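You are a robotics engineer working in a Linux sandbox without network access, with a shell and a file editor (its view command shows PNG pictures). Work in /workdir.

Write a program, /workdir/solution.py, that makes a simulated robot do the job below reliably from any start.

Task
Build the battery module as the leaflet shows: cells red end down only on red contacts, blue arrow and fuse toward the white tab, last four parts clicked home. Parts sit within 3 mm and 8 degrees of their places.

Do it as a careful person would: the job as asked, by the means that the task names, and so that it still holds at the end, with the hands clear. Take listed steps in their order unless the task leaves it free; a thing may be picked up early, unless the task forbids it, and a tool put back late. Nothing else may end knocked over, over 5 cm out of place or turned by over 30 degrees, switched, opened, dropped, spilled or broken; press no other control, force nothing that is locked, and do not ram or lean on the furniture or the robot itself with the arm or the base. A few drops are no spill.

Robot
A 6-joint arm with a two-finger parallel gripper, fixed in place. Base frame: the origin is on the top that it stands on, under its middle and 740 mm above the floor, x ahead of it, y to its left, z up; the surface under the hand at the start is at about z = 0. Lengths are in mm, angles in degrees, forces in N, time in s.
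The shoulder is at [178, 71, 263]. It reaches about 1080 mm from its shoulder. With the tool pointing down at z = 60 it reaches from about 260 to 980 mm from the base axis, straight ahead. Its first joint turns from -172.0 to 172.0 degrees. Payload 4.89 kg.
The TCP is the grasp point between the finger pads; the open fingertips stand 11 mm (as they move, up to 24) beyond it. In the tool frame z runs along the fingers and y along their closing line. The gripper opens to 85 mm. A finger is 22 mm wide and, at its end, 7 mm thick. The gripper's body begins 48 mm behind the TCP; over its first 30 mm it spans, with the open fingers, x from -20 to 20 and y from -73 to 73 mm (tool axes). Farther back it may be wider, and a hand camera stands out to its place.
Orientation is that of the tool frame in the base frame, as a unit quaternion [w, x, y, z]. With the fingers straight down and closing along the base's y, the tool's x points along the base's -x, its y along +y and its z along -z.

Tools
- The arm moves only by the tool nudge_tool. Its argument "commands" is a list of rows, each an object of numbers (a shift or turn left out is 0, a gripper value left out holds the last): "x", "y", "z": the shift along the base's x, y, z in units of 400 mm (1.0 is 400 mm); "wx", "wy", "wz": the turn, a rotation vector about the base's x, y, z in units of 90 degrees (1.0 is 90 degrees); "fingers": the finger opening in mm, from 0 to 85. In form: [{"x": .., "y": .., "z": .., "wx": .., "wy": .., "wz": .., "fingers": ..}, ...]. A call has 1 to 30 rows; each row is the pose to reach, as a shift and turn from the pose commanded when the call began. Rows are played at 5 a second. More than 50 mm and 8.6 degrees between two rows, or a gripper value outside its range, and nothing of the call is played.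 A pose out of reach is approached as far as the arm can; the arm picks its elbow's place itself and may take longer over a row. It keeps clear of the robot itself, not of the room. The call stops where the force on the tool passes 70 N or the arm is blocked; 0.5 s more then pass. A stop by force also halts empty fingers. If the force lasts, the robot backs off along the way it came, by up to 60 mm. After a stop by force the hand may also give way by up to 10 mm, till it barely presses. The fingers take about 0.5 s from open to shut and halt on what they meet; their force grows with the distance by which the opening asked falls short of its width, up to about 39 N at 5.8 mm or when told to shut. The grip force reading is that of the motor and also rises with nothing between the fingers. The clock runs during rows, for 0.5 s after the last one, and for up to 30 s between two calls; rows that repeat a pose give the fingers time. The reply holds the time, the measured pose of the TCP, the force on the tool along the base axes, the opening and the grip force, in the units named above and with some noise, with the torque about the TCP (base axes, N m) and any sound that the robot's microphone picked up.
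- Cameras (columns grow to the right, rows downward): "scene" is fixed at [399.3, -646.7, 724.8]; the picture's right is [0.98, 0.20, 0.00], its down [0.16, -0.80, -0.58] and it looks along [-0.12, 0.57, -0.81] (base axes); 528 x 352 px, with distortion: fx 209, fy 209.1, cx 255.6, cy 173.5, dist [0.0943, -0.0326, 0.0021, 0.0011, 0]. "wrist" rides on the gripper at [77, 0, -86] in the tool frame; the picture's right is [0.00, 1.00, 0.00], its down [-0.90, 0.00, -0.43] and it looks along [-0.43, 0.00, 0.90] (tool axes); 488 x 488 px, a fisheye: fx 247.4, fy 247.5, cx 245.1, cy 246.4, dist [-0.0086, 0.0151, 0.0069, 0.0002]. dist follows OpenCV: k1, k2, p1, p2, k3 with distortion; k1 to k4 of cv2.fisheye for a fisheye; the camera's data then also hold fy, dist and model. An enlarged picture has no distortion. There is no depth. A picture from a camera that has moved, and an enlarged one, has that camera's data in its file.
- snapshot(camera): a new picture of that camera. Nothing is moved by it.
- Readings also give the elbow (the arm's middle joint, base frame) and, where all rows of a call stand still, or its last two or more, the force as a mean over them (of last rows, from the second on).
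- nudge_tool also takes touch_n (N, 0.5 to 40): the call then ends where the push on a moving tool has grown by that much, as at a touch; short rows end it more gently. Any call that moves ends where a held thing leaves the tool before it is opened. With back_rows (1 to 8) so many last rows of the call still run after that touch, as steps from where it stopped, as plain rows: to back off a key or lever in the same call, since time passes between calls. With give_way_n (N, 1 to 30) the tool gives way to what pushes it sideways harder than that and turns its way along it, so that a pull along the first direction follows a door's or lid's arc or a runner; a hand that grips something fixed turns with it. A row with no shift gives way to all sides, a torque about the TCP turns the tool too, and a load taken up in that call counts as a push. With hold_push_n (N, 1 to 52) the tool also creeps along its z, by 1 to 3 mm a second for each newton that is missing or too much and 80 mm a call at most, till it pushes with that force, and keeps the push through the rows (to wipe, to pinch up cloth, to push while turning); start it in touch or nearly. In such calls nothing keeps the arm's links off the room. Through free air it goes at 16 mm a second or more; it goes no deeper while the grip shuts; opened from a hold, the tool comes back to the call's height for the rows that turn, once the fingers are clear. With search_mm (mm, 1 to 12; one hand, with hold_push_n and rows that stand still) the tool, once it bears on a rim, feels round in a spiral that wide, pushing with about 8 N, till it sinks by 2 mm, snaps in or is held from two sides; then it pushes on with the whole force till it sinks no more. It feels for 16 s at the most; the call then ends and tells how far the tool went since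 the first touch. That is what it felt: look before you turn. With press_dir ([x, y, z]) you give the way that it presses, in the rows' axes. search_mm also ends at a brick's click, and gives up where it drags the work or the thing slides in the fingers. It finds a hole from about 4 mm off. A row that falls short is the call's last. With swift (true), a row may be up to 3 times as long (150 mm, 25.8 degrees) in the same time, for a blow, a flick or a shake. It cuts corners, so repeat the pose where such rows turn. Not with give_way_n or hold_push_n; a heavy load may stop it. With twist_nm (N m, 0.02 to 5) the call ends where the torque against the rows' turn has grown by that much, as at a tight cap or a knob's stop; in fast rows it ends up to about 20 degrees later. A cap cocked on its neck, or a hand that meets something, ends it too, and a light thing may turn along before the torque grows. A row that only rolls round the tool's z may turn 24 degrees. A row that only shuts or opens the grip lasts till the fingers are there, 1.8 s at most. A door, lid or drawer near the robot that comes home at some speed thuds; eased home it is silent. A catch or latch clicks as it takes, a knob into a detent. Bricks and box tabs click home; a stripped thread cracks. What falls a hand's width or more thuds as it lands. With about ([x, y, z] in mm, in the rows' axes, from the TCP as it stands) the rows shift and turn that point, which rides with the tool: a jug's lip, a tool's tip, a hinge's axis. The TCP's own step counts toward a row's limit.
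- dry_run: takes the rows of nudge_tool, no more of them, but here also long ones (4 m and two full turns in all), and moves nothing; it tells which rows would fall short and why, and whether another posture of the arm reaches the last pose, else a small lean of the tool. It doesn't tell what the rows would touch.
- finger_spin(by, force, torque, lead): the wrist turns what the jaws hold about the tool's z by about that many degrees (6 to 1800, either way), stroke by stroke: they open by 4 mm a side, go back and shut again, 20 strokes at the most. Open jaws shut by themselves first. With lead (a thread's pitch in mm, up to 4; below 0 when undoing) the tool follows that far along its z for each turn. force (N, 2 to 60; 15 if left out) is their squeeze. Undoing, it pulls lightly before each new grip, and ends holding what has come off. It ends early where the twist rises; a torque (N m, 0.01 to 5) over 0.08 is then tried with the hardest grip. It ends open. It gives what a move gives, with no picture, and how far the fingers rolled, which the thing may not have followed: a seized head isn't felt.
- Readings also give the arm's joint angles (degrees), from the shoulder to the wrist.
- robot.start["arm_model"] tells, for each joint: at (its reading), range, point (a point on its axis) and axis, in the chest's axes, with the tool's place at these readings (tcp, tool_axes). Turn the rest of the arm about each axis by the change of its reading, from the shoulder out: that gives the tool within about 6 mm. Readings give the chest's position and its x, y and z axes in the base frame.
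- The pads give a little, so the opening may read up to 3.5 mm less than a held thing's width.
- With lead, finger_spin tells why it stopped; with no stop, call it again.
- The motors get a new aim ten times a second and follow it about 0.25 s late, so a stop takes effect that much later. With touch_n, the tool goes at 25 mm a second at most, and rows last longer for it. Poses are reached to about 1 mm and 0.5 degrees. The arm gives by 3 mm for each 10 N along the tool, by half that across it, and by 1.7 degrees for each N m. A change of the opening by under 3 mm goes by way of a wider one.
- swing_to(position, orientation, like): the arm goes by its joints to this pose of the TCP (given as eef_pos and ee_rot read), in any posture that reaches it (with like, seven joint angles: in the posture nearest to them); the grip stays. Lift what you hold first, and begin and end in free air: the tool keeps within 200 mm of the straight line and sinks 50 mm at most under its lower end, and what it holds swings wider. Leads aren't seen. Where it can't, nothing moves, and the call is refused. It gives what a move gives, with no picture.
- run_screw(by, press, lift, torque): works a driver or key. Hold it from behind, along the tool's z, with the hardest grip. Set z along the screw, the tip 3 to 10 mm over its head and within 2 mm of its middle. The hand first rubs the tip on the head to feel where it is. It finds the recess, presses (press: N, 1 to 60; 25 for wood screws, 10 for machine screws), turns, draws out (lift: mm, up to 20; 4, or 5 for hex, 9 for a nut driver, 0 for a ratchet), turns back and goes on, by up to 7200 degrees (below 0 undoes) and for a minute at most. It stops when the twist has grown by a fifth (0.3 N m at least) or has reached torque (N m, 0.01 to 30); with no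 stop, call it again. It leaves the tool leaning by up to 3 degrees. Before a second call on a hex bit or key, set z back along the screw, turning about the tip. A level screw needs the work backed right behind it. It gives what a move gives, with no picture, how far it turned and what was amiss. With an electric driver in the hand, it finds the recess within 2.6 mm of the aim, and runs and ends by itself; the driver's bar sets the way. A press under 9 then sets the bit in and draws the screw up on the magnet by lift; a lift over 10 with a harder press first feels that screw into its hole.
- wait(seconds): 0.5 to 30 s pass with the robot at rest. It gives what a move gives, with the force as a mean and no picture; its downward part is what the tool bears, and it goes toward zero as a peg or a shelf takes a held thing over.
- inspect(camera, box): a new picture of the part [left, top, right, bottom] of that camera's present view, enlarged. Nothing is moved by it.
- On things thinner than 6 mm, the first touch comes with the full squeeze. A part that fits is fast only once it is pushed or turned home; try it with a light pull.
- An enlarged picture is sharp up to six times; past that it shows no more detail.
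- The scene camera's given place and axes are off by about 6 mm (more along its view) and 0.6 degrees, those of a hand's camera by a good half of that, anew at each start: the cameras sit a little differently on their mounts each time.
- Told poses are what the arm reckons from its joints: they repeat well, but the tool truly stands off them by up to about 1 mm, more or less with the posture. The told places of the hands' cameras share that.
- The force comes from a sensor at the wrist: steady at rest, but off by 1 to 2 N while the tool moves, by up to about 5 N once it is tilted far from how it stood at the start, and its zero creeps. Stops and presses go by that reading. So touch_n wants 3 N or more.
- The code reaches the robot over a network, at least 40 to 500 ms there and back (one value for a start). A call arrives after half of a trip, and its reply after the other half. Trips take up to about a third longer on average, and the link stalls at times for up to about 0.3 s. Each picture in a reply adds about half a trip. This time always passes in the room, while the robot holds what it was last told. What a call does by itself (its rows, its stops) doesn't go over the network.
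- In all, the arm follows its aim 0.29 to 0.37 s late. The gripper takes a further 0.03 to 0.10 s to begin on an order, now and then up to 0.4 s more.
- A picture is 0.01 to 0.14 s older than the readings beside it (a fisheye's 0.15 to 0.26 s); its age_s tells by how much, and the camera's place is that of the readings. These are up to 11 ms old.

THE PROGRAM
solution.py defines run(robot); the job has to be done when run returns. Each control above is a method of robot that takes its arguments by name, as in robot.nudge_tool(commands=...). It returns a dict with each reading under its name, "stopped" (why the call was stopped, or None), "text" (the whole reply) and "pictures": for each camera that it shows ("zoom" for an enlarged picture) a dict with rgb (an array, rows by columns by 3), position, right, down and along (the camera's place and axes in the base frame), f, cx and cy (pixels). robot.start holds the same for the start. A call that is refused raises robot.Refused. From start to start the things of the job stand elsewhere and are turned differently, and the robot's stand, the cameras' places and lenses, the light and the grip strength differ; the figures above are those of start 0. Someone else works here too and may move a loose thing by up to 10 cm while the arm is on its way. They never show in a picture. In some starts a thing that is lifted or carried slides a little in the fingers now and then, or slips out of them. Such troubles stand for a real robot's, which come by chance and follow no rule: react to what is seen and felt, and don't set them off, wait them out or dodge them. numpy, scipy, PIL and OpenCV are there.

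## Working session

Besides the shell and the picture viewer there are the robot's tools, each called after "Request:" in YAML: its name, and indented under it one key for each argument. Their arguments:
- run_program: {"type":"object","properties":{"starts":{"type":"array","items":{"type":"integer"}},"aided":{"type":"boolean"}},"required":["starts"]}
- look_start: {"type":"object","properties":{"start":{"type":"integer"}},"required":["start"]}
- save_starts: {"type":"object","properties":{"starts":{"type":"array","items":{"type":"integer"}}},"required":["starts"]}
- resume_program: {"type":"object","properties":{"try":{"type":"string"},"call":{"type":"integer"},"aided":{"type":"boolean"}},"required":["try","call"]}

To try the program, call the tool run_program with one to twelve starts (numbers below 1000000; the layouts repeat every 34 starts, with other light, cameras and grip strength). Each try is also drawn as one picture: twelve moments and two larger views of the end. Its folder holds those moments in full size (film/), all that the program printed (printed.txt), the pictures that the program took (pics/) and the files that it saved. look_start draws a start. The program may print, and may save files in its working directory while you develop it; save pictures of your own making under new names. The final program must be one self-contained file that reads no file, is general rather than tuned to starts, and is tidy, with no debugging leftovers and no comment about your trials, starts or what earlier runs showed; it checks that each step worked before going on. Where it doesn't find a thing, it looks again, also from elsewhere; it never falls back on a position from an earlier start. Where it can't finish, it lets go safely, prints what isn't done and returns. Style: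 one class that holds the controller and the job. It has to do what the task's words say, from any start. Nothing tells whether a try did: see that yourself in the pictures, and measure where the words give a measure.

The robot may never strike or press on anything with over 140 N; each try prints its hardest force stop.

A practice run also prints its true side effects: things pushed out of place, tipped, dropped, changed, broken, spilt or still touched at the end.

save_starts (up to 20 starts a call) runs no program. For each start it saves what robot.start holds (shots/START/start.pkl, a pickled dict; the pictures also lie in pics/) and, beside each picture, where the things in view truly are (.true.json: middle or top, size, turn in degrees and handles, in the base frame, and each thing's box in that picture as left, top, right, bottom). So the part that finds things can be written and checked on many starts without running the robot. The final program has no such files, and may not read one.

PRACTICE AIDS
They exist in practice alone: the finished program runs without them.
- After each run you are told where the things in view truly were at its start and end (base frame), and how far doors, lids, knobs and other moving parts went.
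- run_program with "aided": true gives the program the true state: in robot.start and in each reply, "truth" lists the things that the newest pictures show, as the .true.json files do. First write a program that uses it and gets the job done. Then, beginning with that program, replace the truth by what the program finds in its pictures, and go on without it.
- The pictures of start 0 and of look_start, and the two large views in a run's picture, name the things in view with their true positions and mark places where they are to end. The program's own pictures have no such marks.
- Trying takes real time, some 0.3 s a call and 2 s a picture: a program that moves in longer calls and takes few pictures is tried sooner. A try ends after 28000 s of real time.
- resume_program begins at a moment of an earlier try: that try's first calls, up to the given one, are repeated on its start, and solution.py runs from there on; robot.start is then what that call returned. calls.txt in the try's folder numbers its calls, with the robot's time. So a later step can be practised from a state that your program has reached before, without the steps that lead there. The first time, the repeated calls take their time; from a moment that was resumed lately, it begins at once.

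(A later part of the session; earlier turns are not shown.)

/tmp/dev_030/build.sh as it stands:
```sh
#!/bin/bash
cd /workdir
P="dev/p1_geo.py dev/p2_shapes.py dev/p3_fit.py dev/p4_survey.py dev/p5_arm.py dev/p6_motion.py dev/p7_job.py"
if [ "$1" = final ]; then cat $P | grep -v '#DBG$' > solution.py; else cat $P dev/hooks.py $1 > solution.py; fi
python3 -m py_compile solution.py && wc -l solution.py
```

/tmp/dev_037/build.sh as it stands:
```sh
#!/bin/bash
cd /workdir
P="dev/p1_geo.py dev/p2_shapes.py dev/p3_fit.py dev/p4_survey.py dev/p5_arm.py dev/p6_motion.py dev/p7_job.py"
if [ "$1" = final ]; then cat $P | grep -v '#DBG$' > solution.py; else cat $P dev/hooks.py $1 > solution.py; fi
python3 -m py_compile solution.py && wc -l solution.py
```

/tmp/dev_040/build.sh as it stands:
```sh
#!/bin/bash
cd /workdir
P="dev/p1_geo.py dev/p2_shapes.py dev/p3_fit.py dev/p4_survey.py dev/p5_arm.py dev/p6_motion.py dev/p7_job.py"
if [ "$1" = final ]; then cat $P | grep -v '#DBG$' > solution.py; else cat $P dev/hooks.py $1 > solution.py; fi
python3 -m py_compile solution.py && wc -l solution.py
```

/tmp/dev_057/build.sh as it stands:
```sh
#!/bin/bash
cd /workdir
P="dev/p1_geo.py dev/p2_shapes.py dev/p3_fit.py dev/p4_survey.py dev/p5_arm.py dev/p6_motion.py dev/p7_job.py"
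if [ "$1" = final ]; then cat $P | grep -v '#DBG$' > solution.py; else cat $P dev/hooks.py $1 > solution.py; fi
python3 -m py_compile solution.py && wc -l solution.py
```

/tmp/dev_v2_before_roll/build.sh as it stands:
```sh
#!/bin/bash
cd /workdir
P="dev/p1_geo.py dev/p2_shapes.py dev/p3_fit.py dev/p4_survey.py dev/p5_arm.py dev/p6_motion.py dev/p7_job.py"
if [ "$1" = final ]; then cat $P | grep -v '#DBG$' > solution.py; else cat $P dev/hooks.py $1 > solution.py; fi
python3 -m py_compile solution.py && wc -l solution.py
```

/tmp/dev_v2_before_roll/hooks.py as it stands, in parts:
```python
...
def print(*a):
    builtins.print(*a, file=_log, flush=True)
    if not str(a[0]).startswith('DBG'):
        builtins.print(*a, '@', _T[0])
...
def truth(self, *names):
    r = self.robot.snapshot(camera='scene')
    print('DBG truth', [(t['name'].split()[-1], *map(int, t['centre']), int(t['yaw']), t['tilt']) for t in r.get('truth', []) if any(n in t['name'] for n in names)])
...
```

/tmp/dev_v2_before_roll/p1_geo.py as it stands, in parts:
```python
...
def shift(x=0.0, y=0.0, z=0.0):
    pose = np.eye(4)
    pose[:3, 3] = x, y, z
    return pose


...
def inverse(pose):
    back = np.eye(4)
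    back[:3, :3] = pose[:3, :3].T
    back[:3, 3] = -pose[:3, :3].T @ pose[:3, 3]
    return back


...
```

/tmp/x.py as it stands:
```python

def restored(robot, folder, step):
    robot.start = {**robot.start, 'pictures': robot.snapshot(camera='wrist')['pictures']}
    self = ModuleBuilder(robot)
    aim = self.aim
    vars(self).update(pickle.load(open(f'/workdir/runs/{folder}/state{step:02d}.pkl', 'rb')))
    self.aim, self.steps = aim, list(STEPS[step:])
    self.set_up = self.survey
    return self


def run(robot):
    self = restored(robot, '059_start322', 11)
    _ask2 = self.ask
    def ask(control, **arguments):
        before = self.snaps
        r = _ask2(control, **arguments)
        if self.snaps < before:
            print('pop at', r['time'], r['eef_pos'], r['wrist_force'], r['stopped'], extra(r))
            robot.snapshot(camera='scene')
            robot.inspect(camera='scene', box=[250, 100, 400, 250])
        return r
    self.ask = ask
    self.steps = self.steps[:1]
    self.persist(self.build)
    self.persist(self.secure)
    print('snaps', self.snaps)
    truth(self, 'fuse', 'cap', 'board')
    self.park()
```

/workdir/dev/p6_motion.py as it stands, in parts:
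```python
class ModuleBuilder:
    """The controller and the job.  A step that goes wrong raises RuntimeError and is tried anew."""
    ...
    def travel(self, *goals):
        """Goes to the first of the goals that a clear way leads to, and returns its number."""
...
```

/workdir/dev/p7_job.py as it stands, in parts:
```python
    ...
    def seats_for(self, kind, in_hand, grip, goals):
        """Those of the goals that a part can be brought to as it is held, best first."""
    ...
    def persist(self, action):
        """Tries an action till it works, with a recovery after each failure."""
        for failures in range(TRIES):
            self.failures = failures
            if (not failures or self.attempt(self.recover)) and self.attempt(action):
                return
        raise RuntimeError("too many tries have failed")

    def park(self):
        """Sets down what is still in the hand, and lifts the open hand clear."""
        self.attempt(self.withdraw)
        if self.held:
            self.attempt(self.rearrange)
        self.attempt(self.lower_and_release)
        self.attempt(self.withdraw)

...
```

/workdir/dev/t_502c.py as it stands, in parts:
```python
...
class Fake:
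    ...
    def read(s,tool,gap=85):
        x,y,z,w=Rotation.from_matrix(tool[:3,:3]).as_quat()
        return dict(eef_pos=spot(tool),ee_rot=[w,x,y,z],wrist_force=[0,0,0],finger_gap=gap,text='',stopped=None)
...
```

```bash
cd /workdir; cat dev/p6_motion.py
```

```text
class ModuleBuilder:
    """The controller and the job.  A step that goes wrong raises RuntimeError and is tried anew."""

    def __init__(self, robot):
        self.robot = robot
        self.reading = robot.start
        self.aim = self.tool
        self.opening = OPEN
        self.lens = make_view(robot.start["pictures"]["wrist"])
        self.mount = inverse(self.tool) @ self.lens.pose
        self.mount_error = np.eye(4)
        self.steps = list(STEPS)
        self.base = None
        self.chart = None
        self.fixed = []
        self.things = []
        self.decoys = []
        self.built = []
        self.held = None
        self.left_at = None
        self.snaps = 0
        self.failures = 0
        self.chance = np.random.default_rng(0)

    # ------------------------------------------------------------ readings and plain moves

    @property
    def tool(self):
        w, x, y, z = self.reading["ee_rot"]
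        pose = shift(*self.reading["eef_pos"])
        pose[:3, :3] = Rotation.from_quat([x, y, z, w]).as_matrix()
        return pose

    @property
    def force(self):
        return np.array(self.reading["wrist_force"])

    @property
    def gap(self):
        return self.reading["finger_gap"]

    def ask(self, control, **arguments):
        """Calls one of the robot's controls, and keeps count of the parts heard to snap in and to pop out."""
        try:
            reply = getattr(self.robot, control)(**arguments)
        except self.robot.Refused as refusal:
            raise RuntimeError(f"the robot refused: {refusal}") from refusal
        for line in reply["text"].splitlines():
            if line.startswith("heard:"):
                self.snaps += line.count("snap") - line.count("pop")
                print('DBG', line, self.snaps, control)  #DBG
        return reply

    def play(self, poses, **options):
        """Moves through poses that lie a row apart.  Returns whether the last one was reached."""
        for first in range(0, len(poses), 30):
            part = poses[first:first + 30]
            rows = [{**row, "fingers": float(self.opening)} for row in rows_between(self.aim, part)]
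            self.reading = self.ask("nudge_tool", commands=rows, **options)
            cut = bool(self.reading["stopped"]) or "out of reach" in self.reading["text"]
            self.aim = self.tool if cut else part[-1]
            if self.held and self.gap < self.held.grip.at.width and not holds(self.held.grip, self.gap):
                kind, self.held = self.held.kind, None
                raise RuntimeError(f"the {kind} has left the fingers")
            if cut:
                return False
        return True

    def arrive(self, poses, **options):
        """Plays a way through free air.  It ends with a short row, which the arm meets most exactly, and a rest."""
        goal, before = poses[-1], ([self.aim] + poses)[-2]
        back = spot(before) - spot(goal)
        last = shift(*(3.0 * unit(back) if np.linalg.norm(back) > 3.0 else (0, 0, 3.0))) @ goal
        if not self.play(poses[:-1] + [last, goal, goal], **options):
            raise RuntimeError(f"the arm did not get there ({self.reading['stopped'] or 'out of reach'})")
        if np.linalg.norm(self.force) < 6:
            self.aim = self.tool

    def move(self, goal, step=45.0):
        """Goes straight to a goal close by.  The way is not planned, so wide turns and swings are refused.

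        A held part may slide and so reach further than is known: it is lowered with a stop at a touch.
        """
        if apart(goal, self.aim) > 70 or np.linalg.norm(rotation_vector(goal @ inverse(self.aim))) > 30:
            raise RuntimeError("the goal has changed too much for a direct move")
        lowering = self.held and goal[2, 3] < self.aim[2, 3] - 5
        self.arrive(straight(self.aim, goal, step), **({"touch_n": 8.0} if lowering else {}))

    def feel(self, goal, push=5.0, step=4.0, slow=8.0):
        """Moves toward the goal, the last stretch slowly.  Returns whether it touched something on the way."""
        ahead = spot(goal) - spot(self.aim)
        near = shift(*(-unit(ahead) * slow)) @ goal
        fast = straight(self.aim, near, step) if np.linalg.norm(ahead) > slow + 2 else []
        return not self.play(fast + straight(([self.aim] + fast)[-1], goal, 1.6), touch_n=push)

    def creep(self, floor, limit, unloaded):
        """Goes down bit by bit, till the tool is at floor, a snap or pop is heard, or it pushes with limit.

        The arm strays sideways under load, which would lever snapped parts loose, so it yields to side forces.
        """
        snaps = self.snaps
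        for _ in range(50):
            load = self.force - unloaded
            if self.tool[2, 3] <= floor or self.snaps != snaps or load[2] > limit:
                break
            self.play([shift(*(GIVE * load[:2] * (load[2] > 1.5)), -0.8) @ self.aim])
            print('DBG creep', round(self.tool[2, 3] - floor, 1), self.force - unloaded)  #DBG

    def ease_off(self):
        self.play([self.tool] * 2)

    def set_fingers(self, opening):
        self.opening = min(opening, OPEN)
        self.play([self.aim] * 3)

    def back_off(self, length=HOVER):
        self.move(self.aim @ shift(z=-length), 15)

    def withdraw(self):
        """Goes into free air, straight up or, with an empty hand, back along the fingers if there is more room."""
        self.aim = self.tool
        ways = [[shift(*(way * length)) @ self.aim for length in range(10, 260, 10)]
                for way in ([np.array([0, 0, 1.0])] + ([] if self.held else [-self.aim[:3, 2]]))]
        rooms = [np.minimum(self.free_room(way), 1.5) for way in ways]
        best = int(np.argmax([room[:10].sum() for room in rooms]))
        self.play(ways[best][:max(np.argmax(rooms[best]), 2) + 1], touch_n=12.0)

    # ------------------------------------------------------------ planning ways

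    def obstacles(self, but=None, wary=False):
        """wary widens the tall loose things by as far as someone may have moved them."""
        found = [(thing.pose, thing.solids) for thing in self.fixed + self.things + self.built if thing is not but]
        for thing in self.things if wary else ():
            if thing.kind in ("cell", "case") and rest_of(thing.pose) != SIDE:
                solid = thing.solids[-1]
                found.append((shift(*thing.pose[:2, 3]), [disc(solid.half[0] + 100, 0, solid.upper[0, 2] + RACK_Z)]))
        return found + [(np.eye(4), STAND)]

    def room(self, poses, opening, load=None, but=None, wary=False):
        """For each tool pose, the least clearance as a share of what it should be: 1 is enough."""
        poses = np.array(poses)
        reached, _, links, radii = posture(poses)
        balls = hand_balls(opening)
        off_table = balls[:, 4] > 3
        if load is not None:
            balls, off_table = np.vstack([balls, load]), np.append(off_table, np.ones(len(load), bool))
        centres = np.concatenate([np.einsum("nij,bj->nbi", poses[:, :3, :3], balls[:, :3]) + poses[:, None, :3, 3],
                                  links], axis=1)
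        gaps = np.where(np.append(off_table, np.ones(len(radii), bool)), centres[..., 2], np.inf)
        for pose, solids in self.obstacles(but, wary):
            reach = 130 + max(np.linalg.norm(np.abs(solid.middle) + solid.half) for solid in solids)
            near = np.sum((centres - pose[:3, 3]) ** 2, axis=-1) < reach ** 2
            gaps[near] = np.minimum(gaps[near], distance(solids, carry(inverse(pose), centres[near])))
        share = (gaps - np.append(balls[:, 3], radii)) / np.append(balls[:, 4], np.full(len(radii), 20.0))
        return np.where(reached, np.minimum(share.min(axis=1), 3.0), -9.0)

    def free_room(self, poses, wary=False):
        """The room for the hand as it is now, with what it holds."""
        if self.held is None:
            return self.room(poses, self.opening, wary=wary)
        rims = np.vstack([rim[::3 if solid.round else 1]
                          for solid in self.held.solids for rim in (solid.lower, solid.upper)])
        load = np.column_stack([carry(self.held.in_hand, rims), np.tile([3.0, 10.0], (len(rims), 1))])
        return self.room(poses, self.held.grip.at.width, load, wary=wary)

    def with_room(self, poses, least=1.0):
        return [pose for pose, room in zip(poses, self.free_room(poses)) if room >= least]

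    def in_reach(self, poses):
        picks = np.unique(np.linspace(0, len(poses) - 1, 30).round().astype(int))
        reply = self.ask("dry_run", commands=rows_between(self.aim, [poses[k] for k in picks]))
        return "fall short" not in reply["text"]

    def way_to(self, goal, wary):
        """The lowest clear way: out and up, round the first joint, and down and in."""
        start = self.aim
        needed = np.clip(self.free_room([start, goal]).min() - 0.15, -9.0, 1.0 if wary else 0.7)
        lowest, far, checks = min(start[2, 3], goal[2, 3]), apart(start, goal) > 120, 0
        options = itertools.product(range(0, 400, 25), (0, 80, 160), (400, 30))
        for rise, bulge, slant in sorted(options, key=lambda option: option[0] + option[1]):
            up, down = (way_up(pose, lowest + rise, slant) for pose in (start, goal))
            crossing = swing_round(up[-1], down[-1], bulge)
            if self.free_room(crossing, far and wary).min() < (1.0 if rise or far else needed):
                continue
            way = joined(up) + crossing + joined(down[::-1])
            if self.free_room(joined([start] + way, 16.0)).min() >= needed:
                if self.in_reach(way):
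                    return way
                checks += 1
                print('DBG dry run falls short', rise, bulge, spot(goal))  #DBG
                if checks == 8:
                    break
        return None

    def travel(self, *goals):
        """Goes to the first of the goals that a clear way leads to, and returns its number."""
        for wary, (number, goal) in itertools.product((True, False), enumerate(goals[:6])):
            way = self.way_to(goal, wary)
            if way is not None:
                if number or not wary: print('DBG travel option', number, wary)  #DBG
                self.arrive(way)
                return number
        print('DBG no way', spot(self.aim), [spot(g) for g in goals[:3]], self.free_room([self.aim, *goals[:6]]))  #DBG
        raise RuntimeError("there is no clear way")

    def effort(self, goals):
        """How far the last joint has to turn for each goal, with a charge for the ends of its range."""
        rolls = posture(np.array([self.aim, *goals]))[1]
        return np.abs(rolls[1:] - rolls[0]) + 4 * np.maximum(np.abs(rolls[1:]) - 140, 0)

    def scatter(self, size, count):
        """Random numbers that grow with the failures at this step, so that no try repeats the one before."""
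        return self.chance.uniform(-size, size, count) * min(self.failures, 4)

    # ------------------------------------------------------------ looking

    def take_picture(self, picture):
        view = make_view(picture, self.mount_error)
        view.screens = [(self.tool, finger_solids(self.gap))]
        return view

    def snapshot(self):
        view = self.take_picture(self.ask("snapshot", camera="wrist")["pictures"]["wrist"])
        if self.held:
            view.screens.append((self.tool @ self.held.in_hand, self.held.solids))
        return view

    def close_up(self, shape, pose, margin=8.0):
        """An enlarged picture of the place where this shape should be."""
        points = carry(pose, np.vstack([rim for solid in shape.solids for rim in (solid.lower, solid.upper)]))
        self.lens.pose = self.tool @ self.mount @ self.mount_error
        pixels = project(self.lens, points)
        nearest = np.linalg.norm(points - spot(self.lens.pose), axis=1).min()
        half = max(np.ptp(pixels, axis=0).max() / 2 + margin * self.lens.focal[0] / nearest, 30.0)
        size = np.array(self.lens.rgb.shape[1::-1])
        middle = np.clip((pixels.min(axis=0) + pixels.max(axis=0)) / 2, 40, size - 40)
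        box = [*np.maximum(middle - half, 0), *np.minimum(middle + half, size)]
        reply = self.ask("inspect", camera="wrist", box=[int(round(edge)) for edge in box])
        return self.take_picture(reply["pictures"]["zoom"])

    def overview(self, place, facing):
        """A wide picture from high above the place, or from as near to that as the arm gets."""
        middle = SHOULDER[:2] + polar(600, 0.8 * bearing(place - SHOULDER[:2]))
        goals = [hand(*(place + share * (middle - place) + polar(self.mount[0, 3], yaw)), 340, yaw)
                 for share in (0.0, 0.2, 0.4, 0.6) for yaw in facing + np.array([180, 0, 150, 210])]
        if not self.held:
            self.opening = OPEN
        self.travel(*self.with_room(goals))
        return self.snapshot()

    def look_from_above(self, thing, anew=False):
        """Brings the hand over the thing, where nothing hides it from the camera; anew, to see it from another side."""
        shape, eye = SHAPES[thing.kind], spot(self.aim @ self.mount)
        middle = carry(thing.pose, [0, 0, shape.height / 2])
        top = max(carry(thing.pose, rim)[:, 2].max() for solid in shape.solids for rim in (solid.lower, solid.upper))
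        goals = [hand(*middle[:2], top, yaw, lean) @ shift(z=-110) for lean in (0, 15, -15, 30, -30, 45, -45)
                 for yaw in range(0, 360, 30)]
        self.opening = OPEN
        cost = self.effort(goals) + 15 * np.array([180 - tilt(goal) for goal in goals]) + self.scatter(60, len(goals))
        if anew:
            cost += [20 * max(110 - np.linalg.norm(spot(goal @ self.mount) - eye), 0) for goal in goals]
        ranked = [k for k in np.argsort(cost) if self.free_room([goals[k]])[0] >= 1][:24]
        ranked.sort(key=lambda k: cost[k] + 1500 * self.covered(thing, goals[k]))
        self.travel(*(goals[k] for k in ranked))

    def covered(self, thing, tool):
        """The share of the thing that others hide from the camera, with the tool at this pose."""
        rims = np.vstack([thing.solids[0].lower[::3], thing.solids[0].upper[::3]])
        return np.mean(hidden(carry(thing.pose, rims), spot(tool @ self.mount), self.screens_near(thing, 320)))

    def screens_near(self, thing, reach=160):
        others = [other for other in self.things + self.built if other is not thing and other.kind not in FURNITURE]
        near = [(other.pose, other.solids) for other in others if apart(other.pose, thing.pose) < reach]
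        return near + [(np.eye(4), STAND[:1])]

    def find_base(self):
        """The base's rough pose, from where the hand is or from an arc of places round the robot."""
        self.move(shift(z=340 - self.aim[2, 3]) @ self.aim)
        for azimuth in (None, *(bearing(spot(self.aim)) + change for change in (0, 35, -35, 70, 105, -70))):
            try:
                view = self.snapshot() if azimuth is None else self.overview(polar(560, azimuth), azimuth + 90)
            except RuntimeError:
                continue
            for _, pose in matches(make_chart([view], shift(*view.pose[:2, 3]), (450, 450)), BASE_PATTERN, 1, 0.6):
                return pose
        raise RuntimeError("the base is not to be seen")

    def set_up(self):
        """Finds the base and the things round it, and measures on the base how the camera sits on the hand."""
        self.mount_error, self.fixed = np.eye(4), []
        self.base = self.find_base()
        views = [self.overview(carry(self.base, [*place, 0])[:2], bearing(self.base[:3, 0])) for place in LOOKOUTS[:3]]
        for _, pose in matches(make_chart(views, self.base, (120, 120)), BASE_PATTERN, 1, 0.5):
            self.base = pose
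        self.take_stock(views)
        x, y = self.base[:2, 3]
        straight_on = bearing(spot(self.base) - SHOULDER) - 15
        rolls = np.array([135, 45, -45, -135]) * np.sign(posture(self.aim[None])[1][0] + 0.01)
        close = []
        for roll, z in zip(rolls, (200, 110, 200, 110)):
            goals = [hand(x, y, z + more, straight_on - roll + change)
                     for more in (0, 40, 80) for change in (0, 20, -20)]
            self.travel(*self.with_room(goals, 1.5))
            close.append(self.close_up(SHAPES["base"], self.base))
        self.base, self.mount_error, support = calibrate(close, self.base)
        print('DBG cal', round(support, 2), spot(self.base), bearing(self.base[:3, 0]), spot(self.mount_error), rotation_vector(self.mount_error))  #DBG
        if support < 0.6:
            raise RuntimeError("the base's contacts are not to be made out")
        for view in views:
            view.pose = view.pose @ self.mount_error
        self.fixed = []
        self.take_stock(views)
        self.survey(views)

    def take_stock(self, views):
        """Finds the parts that are not built in yet, and what else stands on the table.

        Where close looks keep belying a find, the next best place for that part is taken up as well.
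        """
        astray = [thing for thing in self.things if thing.floor]
        known = self.fixed + astray + ([self.held] if self.held else [])
        wanted = Counter([step.kind for step in self.steps] + list(FURNITURE)) - Counter(thing.kind for thing in known)
        wanted += Counter(thing.kind for thing in self.decoys[1::2])
        leaflets = [thing for thing in self.fixed if thing.kind == "leaflet"]
        self.chart = make_chart(views, self.base, CHART_SIZE)
        hide(self.chart, np.eye(4), STAND)
        hide(self.chart, self.base, SHAPES["fixture"].solids[1:])
        for thing in leaflets + astray + self.built:
            hide(self.chart, thing.pose, thing.solids)
        found = find_things(self.chart, wanted, 0.6 if self.failures < 3 else 0.45)
        self.fixed = [thing_at("fixture", self.base)] + leaflets + [thing for thing in found if thing.kind == "leaflet"]
        self.things = astray + [thing for thing in found if thing.kind != "leaflet"]
        print('DBG stock', [(t.kind, *carry(t.pose, [0, 0, SHAPES[t.kind].height / 2])[:2].round().astype(int).tolist(), round(t.score, 2)) for t in found if t.score < 0.85 or len(self.built) == 99], 'missing', dict(wanted - Counter(thing.kind for thing in found)))  #DBG

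    def survey(self, views=()):
        """Looks the table over, from more places as long as a tall thing or the next part is missing."""
        views, needed = list(views), {"cell", "case", *(step.kind for step in self.steps[:1])}
        for count in range(3, len(LOOKOUTS) + 1, 2):
            if len(views) < count:
                places = [carry(self.base, [*place, 0])[:2] + self.scatter(15, 2)
                          for place in LOOKOUTS[len(views):count]]
                for place in sorted(places, key=lambda place: np.linalg.norm(place - self.aim[:2, 3])):
                    views.append(self.overview(place, bearing(self.base[:3, 0])))
                self.take_stock(views)
            found = self.things + ([self.held] if self.held else [])
            missing = Counter(step.kind for step in self.steps) - Counter(thing.kind for thing in found)
            if count > min(self.failures, 8) and len(self.fixed) > 1 and not needed & set(missing):
                return
        chart = make_chart(views, self.base, CHART_SIZE)
        for thing in self.fixed + self.things:
            if thing.kind in ("leaflet", "board", "cell"):
                hide(chart, thing.pose, thing.solids)
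        known = self.fixed + self.things + self.built
        strays = [find_stray(chart, kind, known) for kind in missing if kind in STRAY_COLOURS]
        self.things += [stray for stray in strays if stray] + find_things(self.chart, missing, patterns=FALLEN)

    def check_table(self, but=None):
        """Makes sure that the loose things near the hand still lie where they did."""
        view = self.snapshot()
        for thing in self.things:
            if thing is not but and thing.kind not in FURNITURE and thing.pattern:
                colour, z, flat, _ = thing.pattern.patches[0]
                points = carry(upright(footing(thing.kind, thing.pose)), [[x, y, z] for x, y in flat[::7]])
                eye, pixels = spot(view.pose), project(view, points)
                screens = self.screens_near(thing) + view.screens
                seen = (unit(eye - points)[:, 2] > 0.6) & (np.linalg.norm(pixels - view.centre, axis=1) < view.focal[0])
                seen &= within(view, pixels) & ~hidden(points, eye, screens)
                if seen.mean() > 0.9 and sample(colour_classes(view)[colour], pixels[seen]).max() < 0.3:
                    raise RuntimeError(f"the {thing.kind} has been moved")

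    def locate(self, thing, views, span):
        """Fits a loose thing's shape to close pictures; it may lie askew on something."""
        shape, rest, screens = SHAPES[thing.kind], rest_of(thing.pose), self.screens_near(thing)
        lying = resting(thing.kind, rest)
        place = footing(thing.kind, thing.pose)
        if span:
            yaws = range(0, 360 if rest == SIDE else max(shape.period, 1), 10)
            guesses = [standing(*place[:2, 3], thing.floor, yaw) @ lying for yaw in yaws]
            place = scan(views, shape, guesses, span, 2.5, screens) @ inverse(lying)
        level = upright(place)
        level[2, 3] = thing.floor
        fits = [fit(views, shape, level @ lying, [4, 4, 0, 0, 0, 8], level, screens=screens)]
        if thing.kind == "cell" and rest != SIDE and not thing.floor:
            eye = spot(views[-1].pose)
            raised = shift(*(RACK_Z * (eye - spot(level)) / (eye[2] - 50))) @ level
            raised[2, 3] = RACK_Z
            fits.append(fit(views, shape, raised @ lying, [4, 4, 0, 0, 0, 0], level, screens=screens))
        if max(support for _, support in fits) < 0.5:
            start = scan(views, shape, [level @ turn(z=yaw) @ lying for yaw in range(-10, 11, 5)], 9, 1.0, screens)
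            fits.append(fit(views, shape, start, [4, 4, 0, 0, 0, 8], None, FINE, screens))
        pose, support = max(fits, key=lambda result: result[1])
        if support < 0.8 and (thing.kind, rest) != ("case", UP):
            starts = [place] + [level @ shift(z=4) @ turn(*polar(9, way)) for way in range(0, 360, 90)]
            for start in starts[:5 if thing.kind in ("board", "fuse") or rest == SIDE else 1]:
                askew = fit(views, shape, start @ lying, [5, 5, 6, 9, 9, 8], start,
                            (4, 3, 2, 2, 1.2, 0.8, 0.8), screens)
                if askew[1] > support + 0.06:
                    pose, support = askew[0], askew[1] - 0.05
        self.debug('locate', thing.kind, views, pose, support, screens, [round(f[1], 2) for f in fits])  #DBG
        return pose, support

    def examine(self, thing):
        """Goes over a loose thing and measures it; from two sides if it lies in some odd way.  Returns the pictures."""
        shape, way = SHAPES[thing.kind], thing.pose[:3, 2]
        span = 40.0 if (thing.kind, rest_of(thing.pose)) == ("case", SIDE) else 15.0
        self.look_from_above(thing)
        self.check_table(but=thing)
        views = [self.close_up(shape, thing.pose, span + 1)]
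        pose, support = self.locate(thing, views, span)
        unsure = self.failures and support < (0.45 if thing.kind in REVERSIBLE else 0.7)
        if thing.kind in LYING and (thing.floor or unsure):
            views = [self.close_up(shape, thing.pose, 40)]
            self.look_from_above(thing, anew=True)
            views.append(self.close_up(shape, thing.pose, 40))
            pose, support = self.locate(thing, views, span)
            middle = carry(thing.pose, [0, 0, shape.height / 2])
            free, merit = fit_freely(views, shape, middle, self.screens_near(thing))
            self.debug('free', thing.kind, views, free, merit, self.screens_near(thing))  #DBG
            if merit > support + 0.05:
                pose, support = free, merit
                thing.floor = footing(thing.kind, pose)[2, 3]
        self.confirm(thing, views, pose, support)
        if (thing.kind, rest_of(thing.pose)) == ("case", SIDE):
            self.read_label(thing, way)
        return views

    def read_label(self, case, way):
        """Looks at a lying case from both sides, and takes the end nearer to its label for the bottom.

        A case that the hand has laid down keeps the way in which its top pointed, unless the label plainly belies that.
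        """
        if case.pose[:3, 2] @ way < 0:
            case.pose = case.pose @ resting("case", DOWN)
        shape, prints, screens = SHAPES["case"], np.zeros(2), self.screens_near(case, 320)
        middle, lengthwise = carry(case.pose, [0, 0, shape.height / 2]), bearing(case.pose[:3, 2])
        for side in (90, -90):
            goals = [hand(*middle, lengthwise + side + change, lean) @ shift(z=-170)
                     for lean in (40, 25, 10, -5) for change in (0, 30, -30)]
            goals = sorted((goal for goal in self.with_room(goals) if self.covered(case, goal) < 0.4),
                           key=lambda goal: self.covered(case, goal))
            if goals:
                self.travel(*goals)
                view = self.close_up(shape, case.pose)
                prints += [lettering(view, case.pose, z, screens) for z in (LABEL_Z, shape.height - LABEL_Z)]
                self.debug('label', 'case', [view], case.pose, 0, (), prints)  #DBG
        if prints[1] > prints[0] + (0 if case.pattern else 40):
            case.pose = case.pose @ resting("case", DOWN)

    def confirm(self, thing, views, pose, support):
        """Takes over a measured pose, if the thing's edges and colours bear it out.

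        Glare can spoil the colours in a picture, so with well met edges those of any one picture will do.
        """
        least = 0.6 if thing.kind in STRAY_COLOURS else 0.35
        colours = [painted(view, SHAPES[thing.kind], pose, self.screens_near(thing)) for view in views]
        if support < least or (max(colours) if support > 0.74 else colours[-1]) < 0.4:
            thing.floor = 0.0
            self.decoys.append(thing)
            raise RuntimeError(f"the {thing.kind} is not where it was seen")
        thing.pose = righted(thing.kind, pose)

    def look_in_hand(self):
        """Measures how the held part sits between the fingers, where it may have slid or swung."""
        held, shape = self.held, SHAPES[self.held.kind]
        guess, pivot = self.tool @ held.in_hand, self.tool @ held.grip.pivot
        view = self.close_up(shape, guess, 14)
        view.screens += self.screens_near(thing_at(held.kind, guess))
        pose, support = fit_in_hand(view, shape, guess, pivot)
        self.debug('in hand', held.kind, [view], pose, support, (), spot(inverse(self.tool) @ pose) - spot(held.in_hand), rotation_vector(inverse(self.tool) @ pose @ inverse(held.in_hand)))  #DBG
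        if support < 0.33:
            held.in_hand, held.doubt = shift(z=15) @ held.as_taken, 25.0
            raise RuntimeError(f"the {held.kind} is not to be made out in the hand")
        held.in_hand = inverse(self.tool) @ along_pads(pose @ inverse(guess), pivot) @ guess
```

Request:
resume_program:
  try: "059_start322"
  call: 503
  aided: true

```text
start 322: the program crashed; ended at 805 s after 1 calls; force stops 0; side effects: none; picture: runs/060_start322/film.png
truly, at the start (base frame, mm): green battery cell middle [184.0, -360.0, 33.0], turned -28.0 degrees; green battery cell middle [364.0, -284.0, 39.0], turned -33.0 degrees; green battery cell middle [416.0, -280.0, 39.0], turned -10.0 degrees; green battery cell middle [632.0, -153.0, 33.0], turned -87.0 degrees; green battery cell middle [342.0, -342.0, 39.0], turned 36.0 degrees; green battery cell middle [429.0, -509.0, 33.0], turned -164.0 degrees; green battery cell middle [407.0, -412.0, 33.0], turned -114.0 degrees; bus plate middle [762.0, -385.0, 27.0], turned 42.0 degrees; spacer sleeve middle [871.0, -119.0, 13.0], turned -89.0 degrees; guard board middle [973.0, -286.0, 10.0], turned -93.0 degrees; retainer cap middle [859.0, -381.0, 9.0], turned 51.0 degrees; orange fuse middle [835.0, -255.0, 7.0], turned -156.0 degrees; module case middle [425.0, -149.0, 68.0], turned 85.0 degrees; module lid middle [769.0, -141.0, 7.0], turned -179.0 degrees; cell rack middle [392.0, -310.0, 9.0], turned 4.0 degrees
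truly, at the end (base frame, mm): green battery cell middle [600.0, -318.0, 48.0], turned -89.0 degrees; green battery cell middle [624.0, -305.0, 48.0], turned -98.0 degrees; green battery cell middle [577.0, -277.0, 48.0], turned 127.0 degrees; green battery cell middle [577.0, -304.0, 48.0], turned -97.0 degrees; bus plate middle [601.0, -289.0, 100.0], turned 1.0 degrees; guard board middle [601.0, -289.0, 121.0], turned 1.0 degrees; retainer cap middle [601.0, -289.0, 123.0], turned 167.0 degrees; orange fuse middle [835.0, -255.0, 7.0], turned -156.0 degrees; module case middle [425.0, -149.0, 68.0], turned 85.0 degrees; module lid middle [769.0, -141.0, 7.0], turned -179.0 degrees; contact base middle [600.0, -294.0, 22.0], turned 0.0 degrees; board rest middle [750.0, -240.0, 5.0], turned 0.0 degrees; cell rack middle [392.0, -310.0, 9.0], turned 4.0 degrees; fuse block middle [872.0, -254.0, 9.0], turned -13.0 degrees; module leaflet middle [725.0, 40.0, 133.0], turned 6.0 degrees
Traceback (most recent call last):
  File "solution.py", line 2014, in run
    self.persist(self.build)
    ~~~~~~~~~~~~^^^^^^^^^^^^
  File "solution.py", line 1880, in persist
    if (not failures or self.attempt(self.recover)) and self.attempt(action):
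                                                        ~~~~~~~~~~~~^^^^^^^^
  File "solution.py", line 1858, in attempt
    action()
    ~~~~~~^^
  File "solution.py", line 1971, in _bd
    pickle.dump(state, open(f'state{len(self.built):02d}.pkl', 'wb'))
    ~~~~~~~~~~~^^^^^^^^^^^^^^^^^^^^^^^^^^^^^^^^^^^^^^^^^^^^^^^^^^^^^^
AttributeError: Can't get local object 'run.<locals>.ask'
```

```bash
cd /workdir; python3 - <<'E'
s=open('/tmp/x.py').read()
s=s.replace("_ask2 = self.ask\n    def ask(control, **arguments):","_ask2 = ModuleBuilder.ask\n    def ask(self, control, **arguments):").replace("r = _ask2(control, **arguments)","r = _ask2(self, control, **arguments)").replace("self.ask = ask","ModuleBuilder.ask = ask")
open('/tmp/x.py','w').write(s)
E
dev/build.sh /tmp/x.py
```

```text
2018 solution.py
```

Request:
resume_program:
  try: "059_start322"
  call: 503
  aided: true

```text
start 322: the program ran to its end; ended at 868 s after 47 calls; force stops 0; side effects: none; picture: runs/061_start322/film.png
truly, at the start (base frame, mm): green battery cell middle [184.0, -360.0, 33.0], turned -28.0 degrees; green battery cell middle [364.0, -284.0, 39.0], turned -33.0 degrees; green battery cell middle [416.0, -280.0, 39.0], turned -10.0 degrees; green battery cell middle [632.0, -153.0, 33.0], turned -87.0 degrees; green battery cell middle [342.0, -342.0, 39.0], turned 36.0 degrees; green battery cell middle [429.0, -509.0, 33.0], turned -164.0 degrees; green battery cell middle [407.0, -412.0, 33.0], turned -114.0 degrees; bus plate middle [762.0, -385.0, 27.0], turned 42.0 degrees; spacer sleeve middle [871.0, -119.0, 13.0], turned -89.0 degrees; guard board middle [973.0, -286.0, 10.0], turned -93.0 degrees; retainer cap middle [859.0, -381.0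, 9.0], turned 51.0 degrees; orange fuse middle [835.0, -255.0, 7.0], turned -156.0 degrees; module case middle [425.0, -149.0, 68.0], turned 85.0 degrees; module lid middle [769.0, -141.0, 7.0], turned -179.0 degrees; cell rack middle [392.0, -310.0, 9.0], turned 4.0 degrees
truly, at the end (base frame, mm): green battery cell middle [600.0, -318.0, 48.0], turned -89.0 degrees; green battery cell middle [600.0, -264.0, 48.0], turned -10.0 degrees; green battery cell middle [577.0, -277.0, 48.0], turned 127.0 degrees; green battery cell middle [577.0, -304.0, 48.0], turned -97.0 degrees; bus plate middle [601.0, -289.0, 100.0], turned 0.0 degrees; guard board middle [600.0, -289.0, 121.0], turned 0.0 degrees; retainer cap middle [601.0, -289.0, 123.0], turned 167.0 degrees; orange fuse middle [600.0, -314.0, 132.0], turned -179.0 degrees; module case middle [425.0, -149.0, 68.0], turned 85.0 degrees; module lid middle [769.0, -141.0, 7.0], turned -179.0 degrees; contact base middle [600.0, -295.0, 22.0], turned 0.0 degrees; board rest middle [750.0, -240.0, 5.0], turned 0.0 degrees; cell rack middle [392.0, -310.0, 9.0], turned 4.0 degrees; fuse block middle [873.0, -254.0, 9.0], turned -13.0 degrees; module leaflet middle [725.0, 40.0, 133.0], turned 6.0 degrees
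snaps 2 @ 863.0
```

```bash
cd /workdir; cat runs/061_start322/log.txt | cut -c1-220; grep -n -i 'pop' runs/059_start322/log.txt | head; ls runs/061_start322
```

```text
DBG STEP 11 fuse t 804.5
DBG 1 t808 locate fuse 0.91 [ 835.  -255.5    7.2] tilt 87.6 [0.78] | true-est [ 0.   0.5 -0.2] tilt 90 yaw -156.0
DBG grip fuse lean 30 room 0.78 suits True open 36
DBG 2 t815 locate fuse 0.87 [ 835.1 -255.2    6.4] tilt 91.2 [0.6] | true-est [-0.1  0.2  0.6] tilt 90 yaw -156.0
DBG squeeze gap 29.2 F [-0.3  0.   2.6] off [ 0.9 -0.1  1.1]
DBG 3 t830 in hand fuse 0.85 [ 601.  -315.1  158.2] tilt 0.4 [-0.5  0.1  0.4] [ 0.2  0.1 -0.1] | true-est [-0.   0.1 -1.2] tilt 1 yaw -179.0
DBG creep 6.9 [0.  0.4 0.5]
DBG creep 6.9 [ 0.   0.2 -0.1]
DBG creep 5.7 [-0.1  0.1 -0.5]
DBG creep 4.8 [-0.2 -0.2 -0.3]
DBG creep 3.8 [0.3 0.1 0.5]
DBG creep 3.8 [0.4 0.1 0.5]
DBG creep 2.6 [0.  0.3 1.6]
DBG creep 2.0 [0.2 0.  1.9]
DBG creep 1.5 [-0.3  0.4  2.5]
DBG creep 1.2 [-0.2 -0.2  2.8]
DBG creep -0.4 [0.  0.1 2.3]
DBG felt [-1.   0.1  7.6] [-0.1  0.5  2.1] False
DBG creep 13.2 [0.2 0.1 3.1]
DBG creep 12.4 [0.  0.1 4.4]
DBG creep 12.3 [0.5 0.3 4.7]
DBG creep 11.7 [-0.4 -0.7  5.7]
DBG creep 11.4 [-0.3  0.2  6.5]
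DBG creep 10.5 [ 1.  -0.2  7.5]
DBG creep 9.0 [-0.2 -0.6  5.6]
DBG creep 8.5 [0.2 0.5 5.8]
DBG heard: snap 2 nudge_tool
DBG creep 7.3 [-0.1  0.3  6.5]
DBG centre [-0.1  0.7] [-0.5  0.9  1.7]
DBG centred [0.1 0.6] [-0.2  0.9  1.4] None
DBG 4 t863 built fuse 0.96 [ 600.4 -314.1  132.9] tilt 0.7 [0.  0.9 1.8] [-0.7 -0.1  0. ] | true-est [-0.4  0.1 -0.9] tilt 0 yaw -179.0
DBG 5 t863 anew board 0.90 [ 600.5 -289.6  120.4] tilt 0.0 [ 0.3  0.6 -0.1] | true-est [-0.5  0.6  0.6] tilt 0 yaw 0.0
DBG TRUTH 12 [('green battery cell', [600.0, -291.0, 48.0], 18.0, 0), ('green battery cell', [600.0, -318.0, 48.0], -89.0, 180), ('green battery cell', [600.0, -264.0, 48.0], -10.0, 0), ('green battery cell', [624.0, -30
snaps 2
DBG truth [('board', 600, -289, 121, 0, 0), ('cap', 601, -289, 123, 167, 0), ('fuse', 600, -314, 132, -179, 0), ('rest', 750, -240, 5, 0, 0)]
175:DBG heard: pop 0 nudge_tool
calls.txt
d001.jpg
d002.jpg
d002.pkl
d003.jpg
d003.pkl
d004.jpg
d004.pkl
d005.jpg
d005.pkl
film
film.png
log.txt
pics
printed.txt
solution.py
state11.pkl
```

```bash
cd /workdir; sed -n 165,185p runs/059_start322/log.txt | cut -c1-220; sed -n 500,520p runs/059_start322/calls.txt | cut -c1-160; echo; sed -n 500,522p runs/061_start322/calls.txt | cut -c1-160; cat dev/t_322.py
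```

```text
DBG creep 7.6 [0.5 0.1 8.1]
DBG heard: snap 1 nudge_tool
DBG creep 6.6 [0.7 0.5 9.1]
DBG centre [ 0.2 -0. ] [0.4 0.6 0.7]
DBG 69 t804 built cap 0.94 [ 600.5 -290.6  123. ] tilt 0.8 [-0.3 -0.5  1. ] [ 0.7 -0.2  0.1] | true-est [0.5 1.6 0. ] tilt 0 yaw 167.0
DBG under board 0.86 [-0.3 -0.   0. ] [  0.3   0.7 110.5] 0.6
DBG STEP 11 fuse t 804.4
DBG 70 t808 locate fuse 0.91 [ 835.  -255.5    7.3] tilt 87.6 [0.77] | true-est [-0.   0.5 -0.3] tilt 90 yaw -156.0
DBG grip fuse lean 30 room 0.76 suits True open 36
DBG 71 t815 locate fuse 0.87 [ 835.  -255.2    6.2] tilt 91.1 [0.58] | true-est [-0.   0.2  0.8] tilt 90 yaw -156.0
DBG heard: pop 0 nudge_tool
DBG squeeze gap 29.2 F [-0.3  0.5  0. ] off [ 1.2 -0.1 -0.3]
DBG 72 t829 in hand fuse 0.84 [ 600.6 -316.   157.7] tilt 0.3 [-1.6  0.  -0.2] [ 0.9 -0.4 -0.4] | true-est [-0.6 -0.   0.3] tilt 1 yaw -177.0
DBG creep 7.1 [-0.4  0.1 -0.2]
DBG creep 6.0 [-0.1  0.3  0.1]
DBG creep 6.1 [-0.3  0.4  0. ]
DBG creep 5.0 [ 0.  -0.1 -0.3]
DBG creep 4.1 [ 0.  -0.2  1. ]
DBG creep 3.4 [-0.1 -0.5  2. ]
DBG creep 2.7 [-0.4 -0.1  1.9]
DBG creep 2.6 [-0.1 -0.2  1.9]
500 802.6 s nudge_tool
501 802.7 s dry_run
502 804.4 s nudge_tool
503 804.5 s inspect
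504 805.3 s dry_run
505 807.7 s nudge_tool
506 807.9 s snapshot
507 808.3 s inspect
508 809.2 s dry_run
509 814.9 s nudge_tool
510 815.0 s inspect
511 817.0 s nudge_tool
512 820.5 s nudge_tool
513 822.1 s nudge_tool
514 824.0 s nudge_tool
515 824.3 s dry_run
516 829.2 s nudge_tool
517 829.4 s inspect
518 831.3 s nudge_tool
519 832.3 s nudge_tool
520 833.3 s nudge_tool

500 802.6 s nudge_tool
501 802.7 s dry_run
502 804.4 s nudge_tool
503 804.5 s inspect
504 804.8 s snapshot
505 805.2 s dry_run
506 807.7 s nudge_tool
507 807.9 s snapshot
508 808.3 s inspect
509 809.5 s dry_run
510 815.1 s nudge_tool
511 815.3 s inspect
512 817.4 s nudge_tool
513 820.8 s nudge_tool
514 822.5 s nudge_tool
515 824.3 s nudge_tool
516 824.6 s dry_run
517 829.5 s nudge_tool
518 829.7 s inspect
519 831.5 s nudge_tool
520 832.6 s nudge_tool
521 833.6 s nudge_tool
522 834.6 s nudge_tool
exec(open('/workdir/dev/env.py').read())
d=loadd('/workdir/runs/059_start322/d071.pkl'); st=pickle.load(open('/workdir/runs/059_start322/state11.pkl','rb'))
tool=d['tool']; print(spot(tool),tool[:3,2])
for dz in (0,8,25,45):
    T=tool@shift(z=dz)
    ok,roll,links,radii=posture(T[None])
    g=np.min([distance(t.solids,carry(inverse(t.pose),links[0])) for t in st['built']],axis=0)-radii
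    print(dz,roll,g.round(0))
print(links[0].round(0))
print([(t.kind,spot(t.pose).round(0)) for t in st['built'][7:]])
import pickle
s=pickle.load(open(sorted(glob.glob('/workdir/shots/*/start.pkl'))[0],'rb'))
print(json.dumps(s['arm_model'],default=lambda x:np.round(x,2).tolist())[:1500])
```

```bash
cd /workdir; python3 dev/t_322.py | cut -c1-1500; ls runs/061_start322/film runs/059_start322/film
```

```text
[ 811.4 -226.1   70.2] [ 0.31 -0.37 -0.87]
0 [42.82] [178. 161. 142.  95.  57. 419. 367. 302. 237. 174. 114.]
8 [42.68] [173. 155. 136.  88.  49. 411. 360. 294. 230. 167. 106.]
25 [42.38] [163. 145. 125.  74.  33. 395. 344. 278. 214. 150.  90.]
45 [42.05] [154. 134. 114.  59.  15. 377. 325. 259. 195. 131.  71.]
[[ 750. -152.  242.]
 [ 709. -135.  220.]
 [ 668. -117.  198.]
 [ 642. -177.  198.]
 [ 616. -236.  198.]
 [ 384. -140.  499.]
 [ 424. -157.  448.]
 [ 463. -174.  397.]
 [ 502. -191.  345.]
 [ 541. -208.  294.]
 [ 580. -225.  243.]]
[('bus plate', array([ 601., -290.,   73.])), ('sleeve', array([ 601., -292.,   85.])), ('board', array([ 601., -290.,  111.])), ('cap', array([ 601., -290.,  114.]))]
{"at": [-58.97, -8.98, 0.0, 118.35, 109.36, 90.0, -58.95], "range": [[-170.0, 170.0], [-95.0, 112.0], [0.0, 0.0], [2.0, 164.0], [-66.0, 273.0], [-170.0, 170.0], [-175.0, 175.0]], "point": [[60.0, 0.0, 0.0], [178.2, 71.1, 0.0], [178.2, 71.1, 0.0], [31.8, 60.4, 419.8], [222.5, -256.4, 289.8], [331.3, -191.0, 289.8], [382.8, -276.6, 189.8]], "axis": [[0.0, 0.0, 1.0], [0.8569, 0.5156, 0.0], [0.0, 0.0, 0.0], [0.8569, 0.5156, 0.0], [-0.8569, -0.5156, 0.0], [-0.5156, 0.8569, 0.0003], [-0.0002, 0.0002, -1.0]], "slides": [false, false, false, false, false, false, false], "tcp": [382.8, -276.6, 47.7], "tool_axes": [[-1.0, 0.0003, 0.0002], [0.0003, 1.0, 0.0002], [-0.0002, 0.0002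, -1.0]]}
runs/059_start322/film:
00_0s.png
01_57s.png
02_91s.png
03_149s.png
04_243s.png
05_384s.png
06_522s.png
07_690s.png
08_851s.png
09_1057s.png
10_1236s.png
11_1536s.png

runs/061_start322/film:
00_804s.png
01_804s.png
02_847s.png
03_847s.png
04_847s.png
05_847s.png
06_864s.png
07_864s.png
08_864s.png
09_864s.png
10_868s.png
11_868s.png
```

View /workdir/runs/061_start322/film.png

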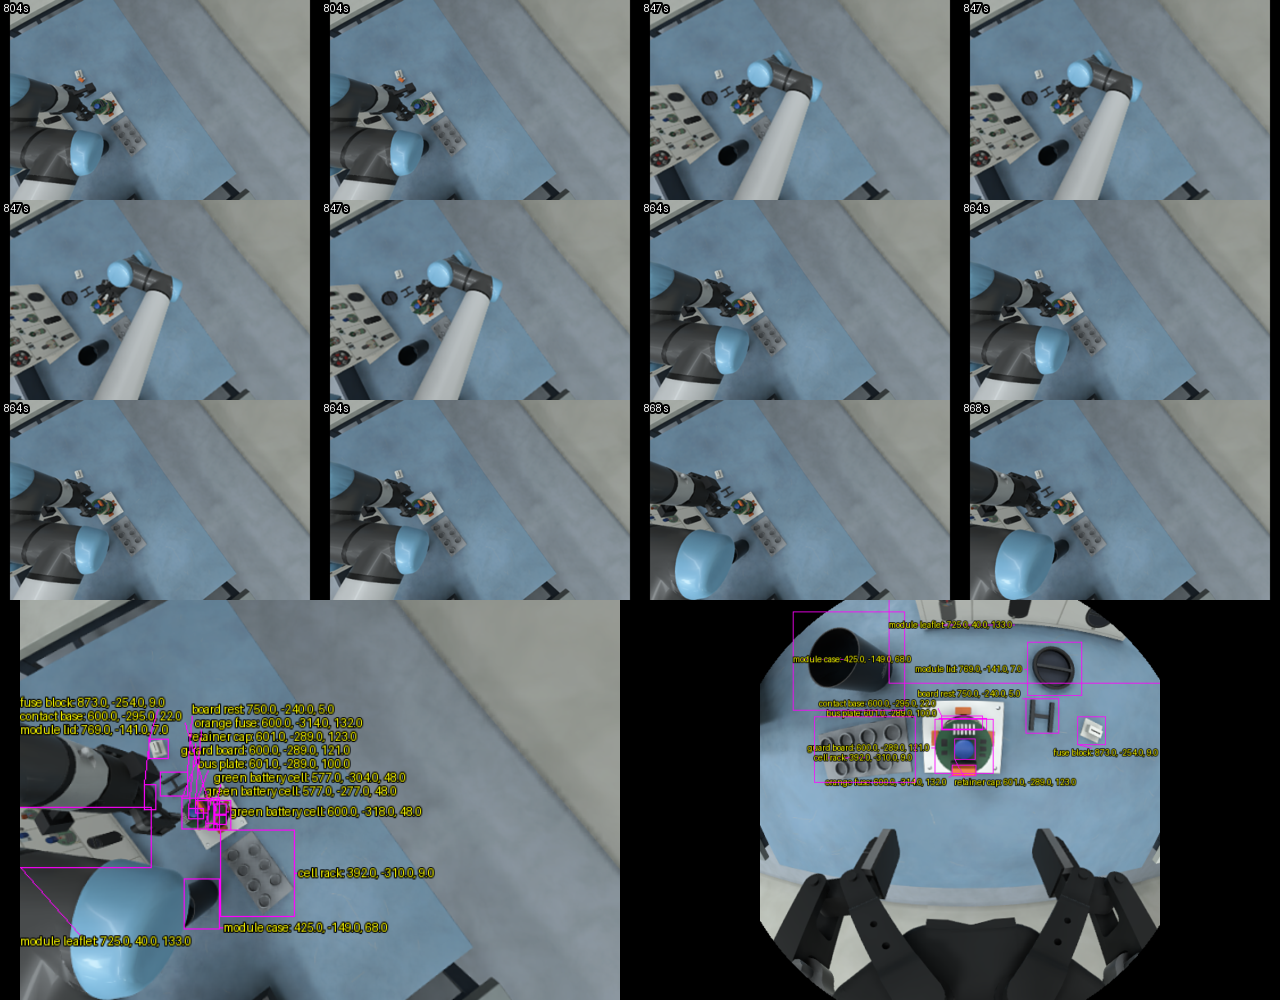

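```bash
cd /workdir; cat dev/resume.py > /tmp/x.py; cat >> /tmp/x.py <<'E'


def run(robot):
    self = restored(robot, '059_start322', 11)
    _insert = ModuleBuilder.insert
    count = [0]
    def insert(self, step, goals):
        count[0] += 1
        if count[0] == 1:
            seats = self.seats_for(step.kind, self.held.in_hand, self.held.grip, goals)
            self.left_at = seats[self.travel(*(shift(z=step.entry + 12) @ seat @ inverse(self.held.in_hand) for seat in seats))]
            raise RuntimeError("injected")
        return _insert(self, step, goals)
    ModuleBuilder.insert = insert
    self.persist(self.build)
    self.persist(self.secure)
    print('snaps', self.snaps)
    truth(self, 'fuse', 'cap', 'board')
    self.park()
E
head -12 /tmp/x.py; dev/build.sh /tmp/x.py
```

```text
def restored(robot, folder, step):
    robot.start = {**robot.start, 'pictures': robot.snapshot(camera='wrist')['pictures']}
    self = ModuleBuilder(robot)
    aim = self.aim
    vars(self).update(pickle.load(open(f'/workdir/runs/{folder}/state{step:02d}.pkl', 'rb')))
    self.aim, self.steps = aim, list(STEPS[step:])
    self.set_up = self.survey
    return self


def run(robot):
2017 solution.py
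```

Request:
resume_program:
  try: "059_start322"
  call: 503
  aided: true

```text
start 322: the program crashed; ended at 832 s after 15 calls; force stops 0; side effects: module fuse is still touched; picture: runs/062_start322/film.png
truly, at the start (base frame, mm): green battery cell middle [184.0, -360.0, 33.0], turned -28.0 degrees; green battery cell middle [364.0, -284.0, 39.0], turned -33.0 degrees; green battery cell middle [416.0, -280.0, 39.0], turned -10.0 degrees; green battery cell middle [632.0, -153.0, 33.0], turned -87.0 degrees; green battery cell middle [342.0, -342.0, 39.0], turned 36.0 degrees; green battery cell middle [429.0, -509.0, 33.0], turned -164.0 degrees; green battery cell middle [407.0, -412.0, 33.0], turned -114.0 degrees; bus plate middle [762.0, -385.0, 27.0], turned 42.0 degrees; spacer sleeve middle [871.0, -119.0, 13.0], turned -89.0 degrees; guard board middle [973.0, -286.0, 10.0], turned -93.0 degrees; retainer cap middle [859.0, -381.0, 9.0], turned 51.0 degrees; orange fuse middle [835.0, -255.0, 7.0], turned -156.0 degrees; module case middle [425.0, -149.0, 68.0], turned 85.0 degrees; module lid middle [769.0, -141.0, 7.0], turned -179.0 degrees; cell rack middle [392.0, -310.0, 9.0], turned 4.0 degrees
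truly, at the end (base frame, mm): green battery cell middle [600.0, -318.0, 48.0], turned -89.0 degrees; green battery cell middle [624.0, -305.0, 48.0], turned -98.0 degrees; green battery cell middle [577.0, -277.0, 48.0], turned 127.0 degrees; green battery cell middle [577.0, -304.0, 48.0], turned -97.0 degrees; bus plate middle [600.0, -291.0, 100.0], turned 0.0 degrees; guard board middle [600.0, -292.0, 121.0], turned 0.0 degrees; retainer cap middle [600.0, -291.0, 124.0], turned 167.0 degrees; orange fuse middle [601.0, -316.0, 189.0], turned -177.0 degrees; module case middle [425.0, -149.0, 68.0], turned 85.0 degrees; module lid middle [769.0, -141.0, 7.0], turned -179.0 degrees; contact base middle [600.0, -295.0, 22.0], turned 0.0 degrees; board rest middle [750.0, -240.0, 5.0], turned 0.0 degrees; cell rack middle [392.0, -310.0, 9.0], turned 4.0 degrees; fuse block middle [873.0, -254.0, 9.0], turned -13.0 degrees; module leaflet middle [725.0, 40.0, 133.0], turned 6.0 degrees
Trouble: injected. @ 829.7
Traceback (most recent call last):
  File "solution.py", line 2013, in run
    self.persist(self.build)
    ~~~~~~~~~~~~^^^^^^^^^^^^
  File "solution.py", line 1880, in persist
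    if (not failures or self.attempt(self.recover)) and self.attempt(action):
                        ~~~~~~~~~~~~^^^^^^^^^^^^^^
  File "solution.py", line 1858, in attempt
    action()
    ~~~~~~^^
  File "solution.py", line 1869, in recover
    if self.held and not self.attempt(self.rearrange):
                         ~~~~~~~~~~~~^^^^^^^^^^^^^^^^
  File "solution.py", line 1858, in attempt
    action()
    ~~~~~~^^
  File "solution.py", line 1615, in rearrange
    plans = self.plans_for(rest, goals)
  File "solution.py", line 1596, in plans_for
    for cost, place in self.open_places()[:60]:
                       ~~~~~~~~~~~~~~~~^^
  File "solution.py", line 1582, in open_places
    table = chart_map(self.chart, "table", 0)[..., 0] > 0.6
            ~~~~~~~~~^^^^^^^^^^^^^^^^^^^^^^^^
  File "solution.py", line 646, in chart_map
    if (colour, z) not in chart.maps:
                          ^^^^^^^^^^
AttributeError: 'NoneType' object has no attribute 'maps'
```

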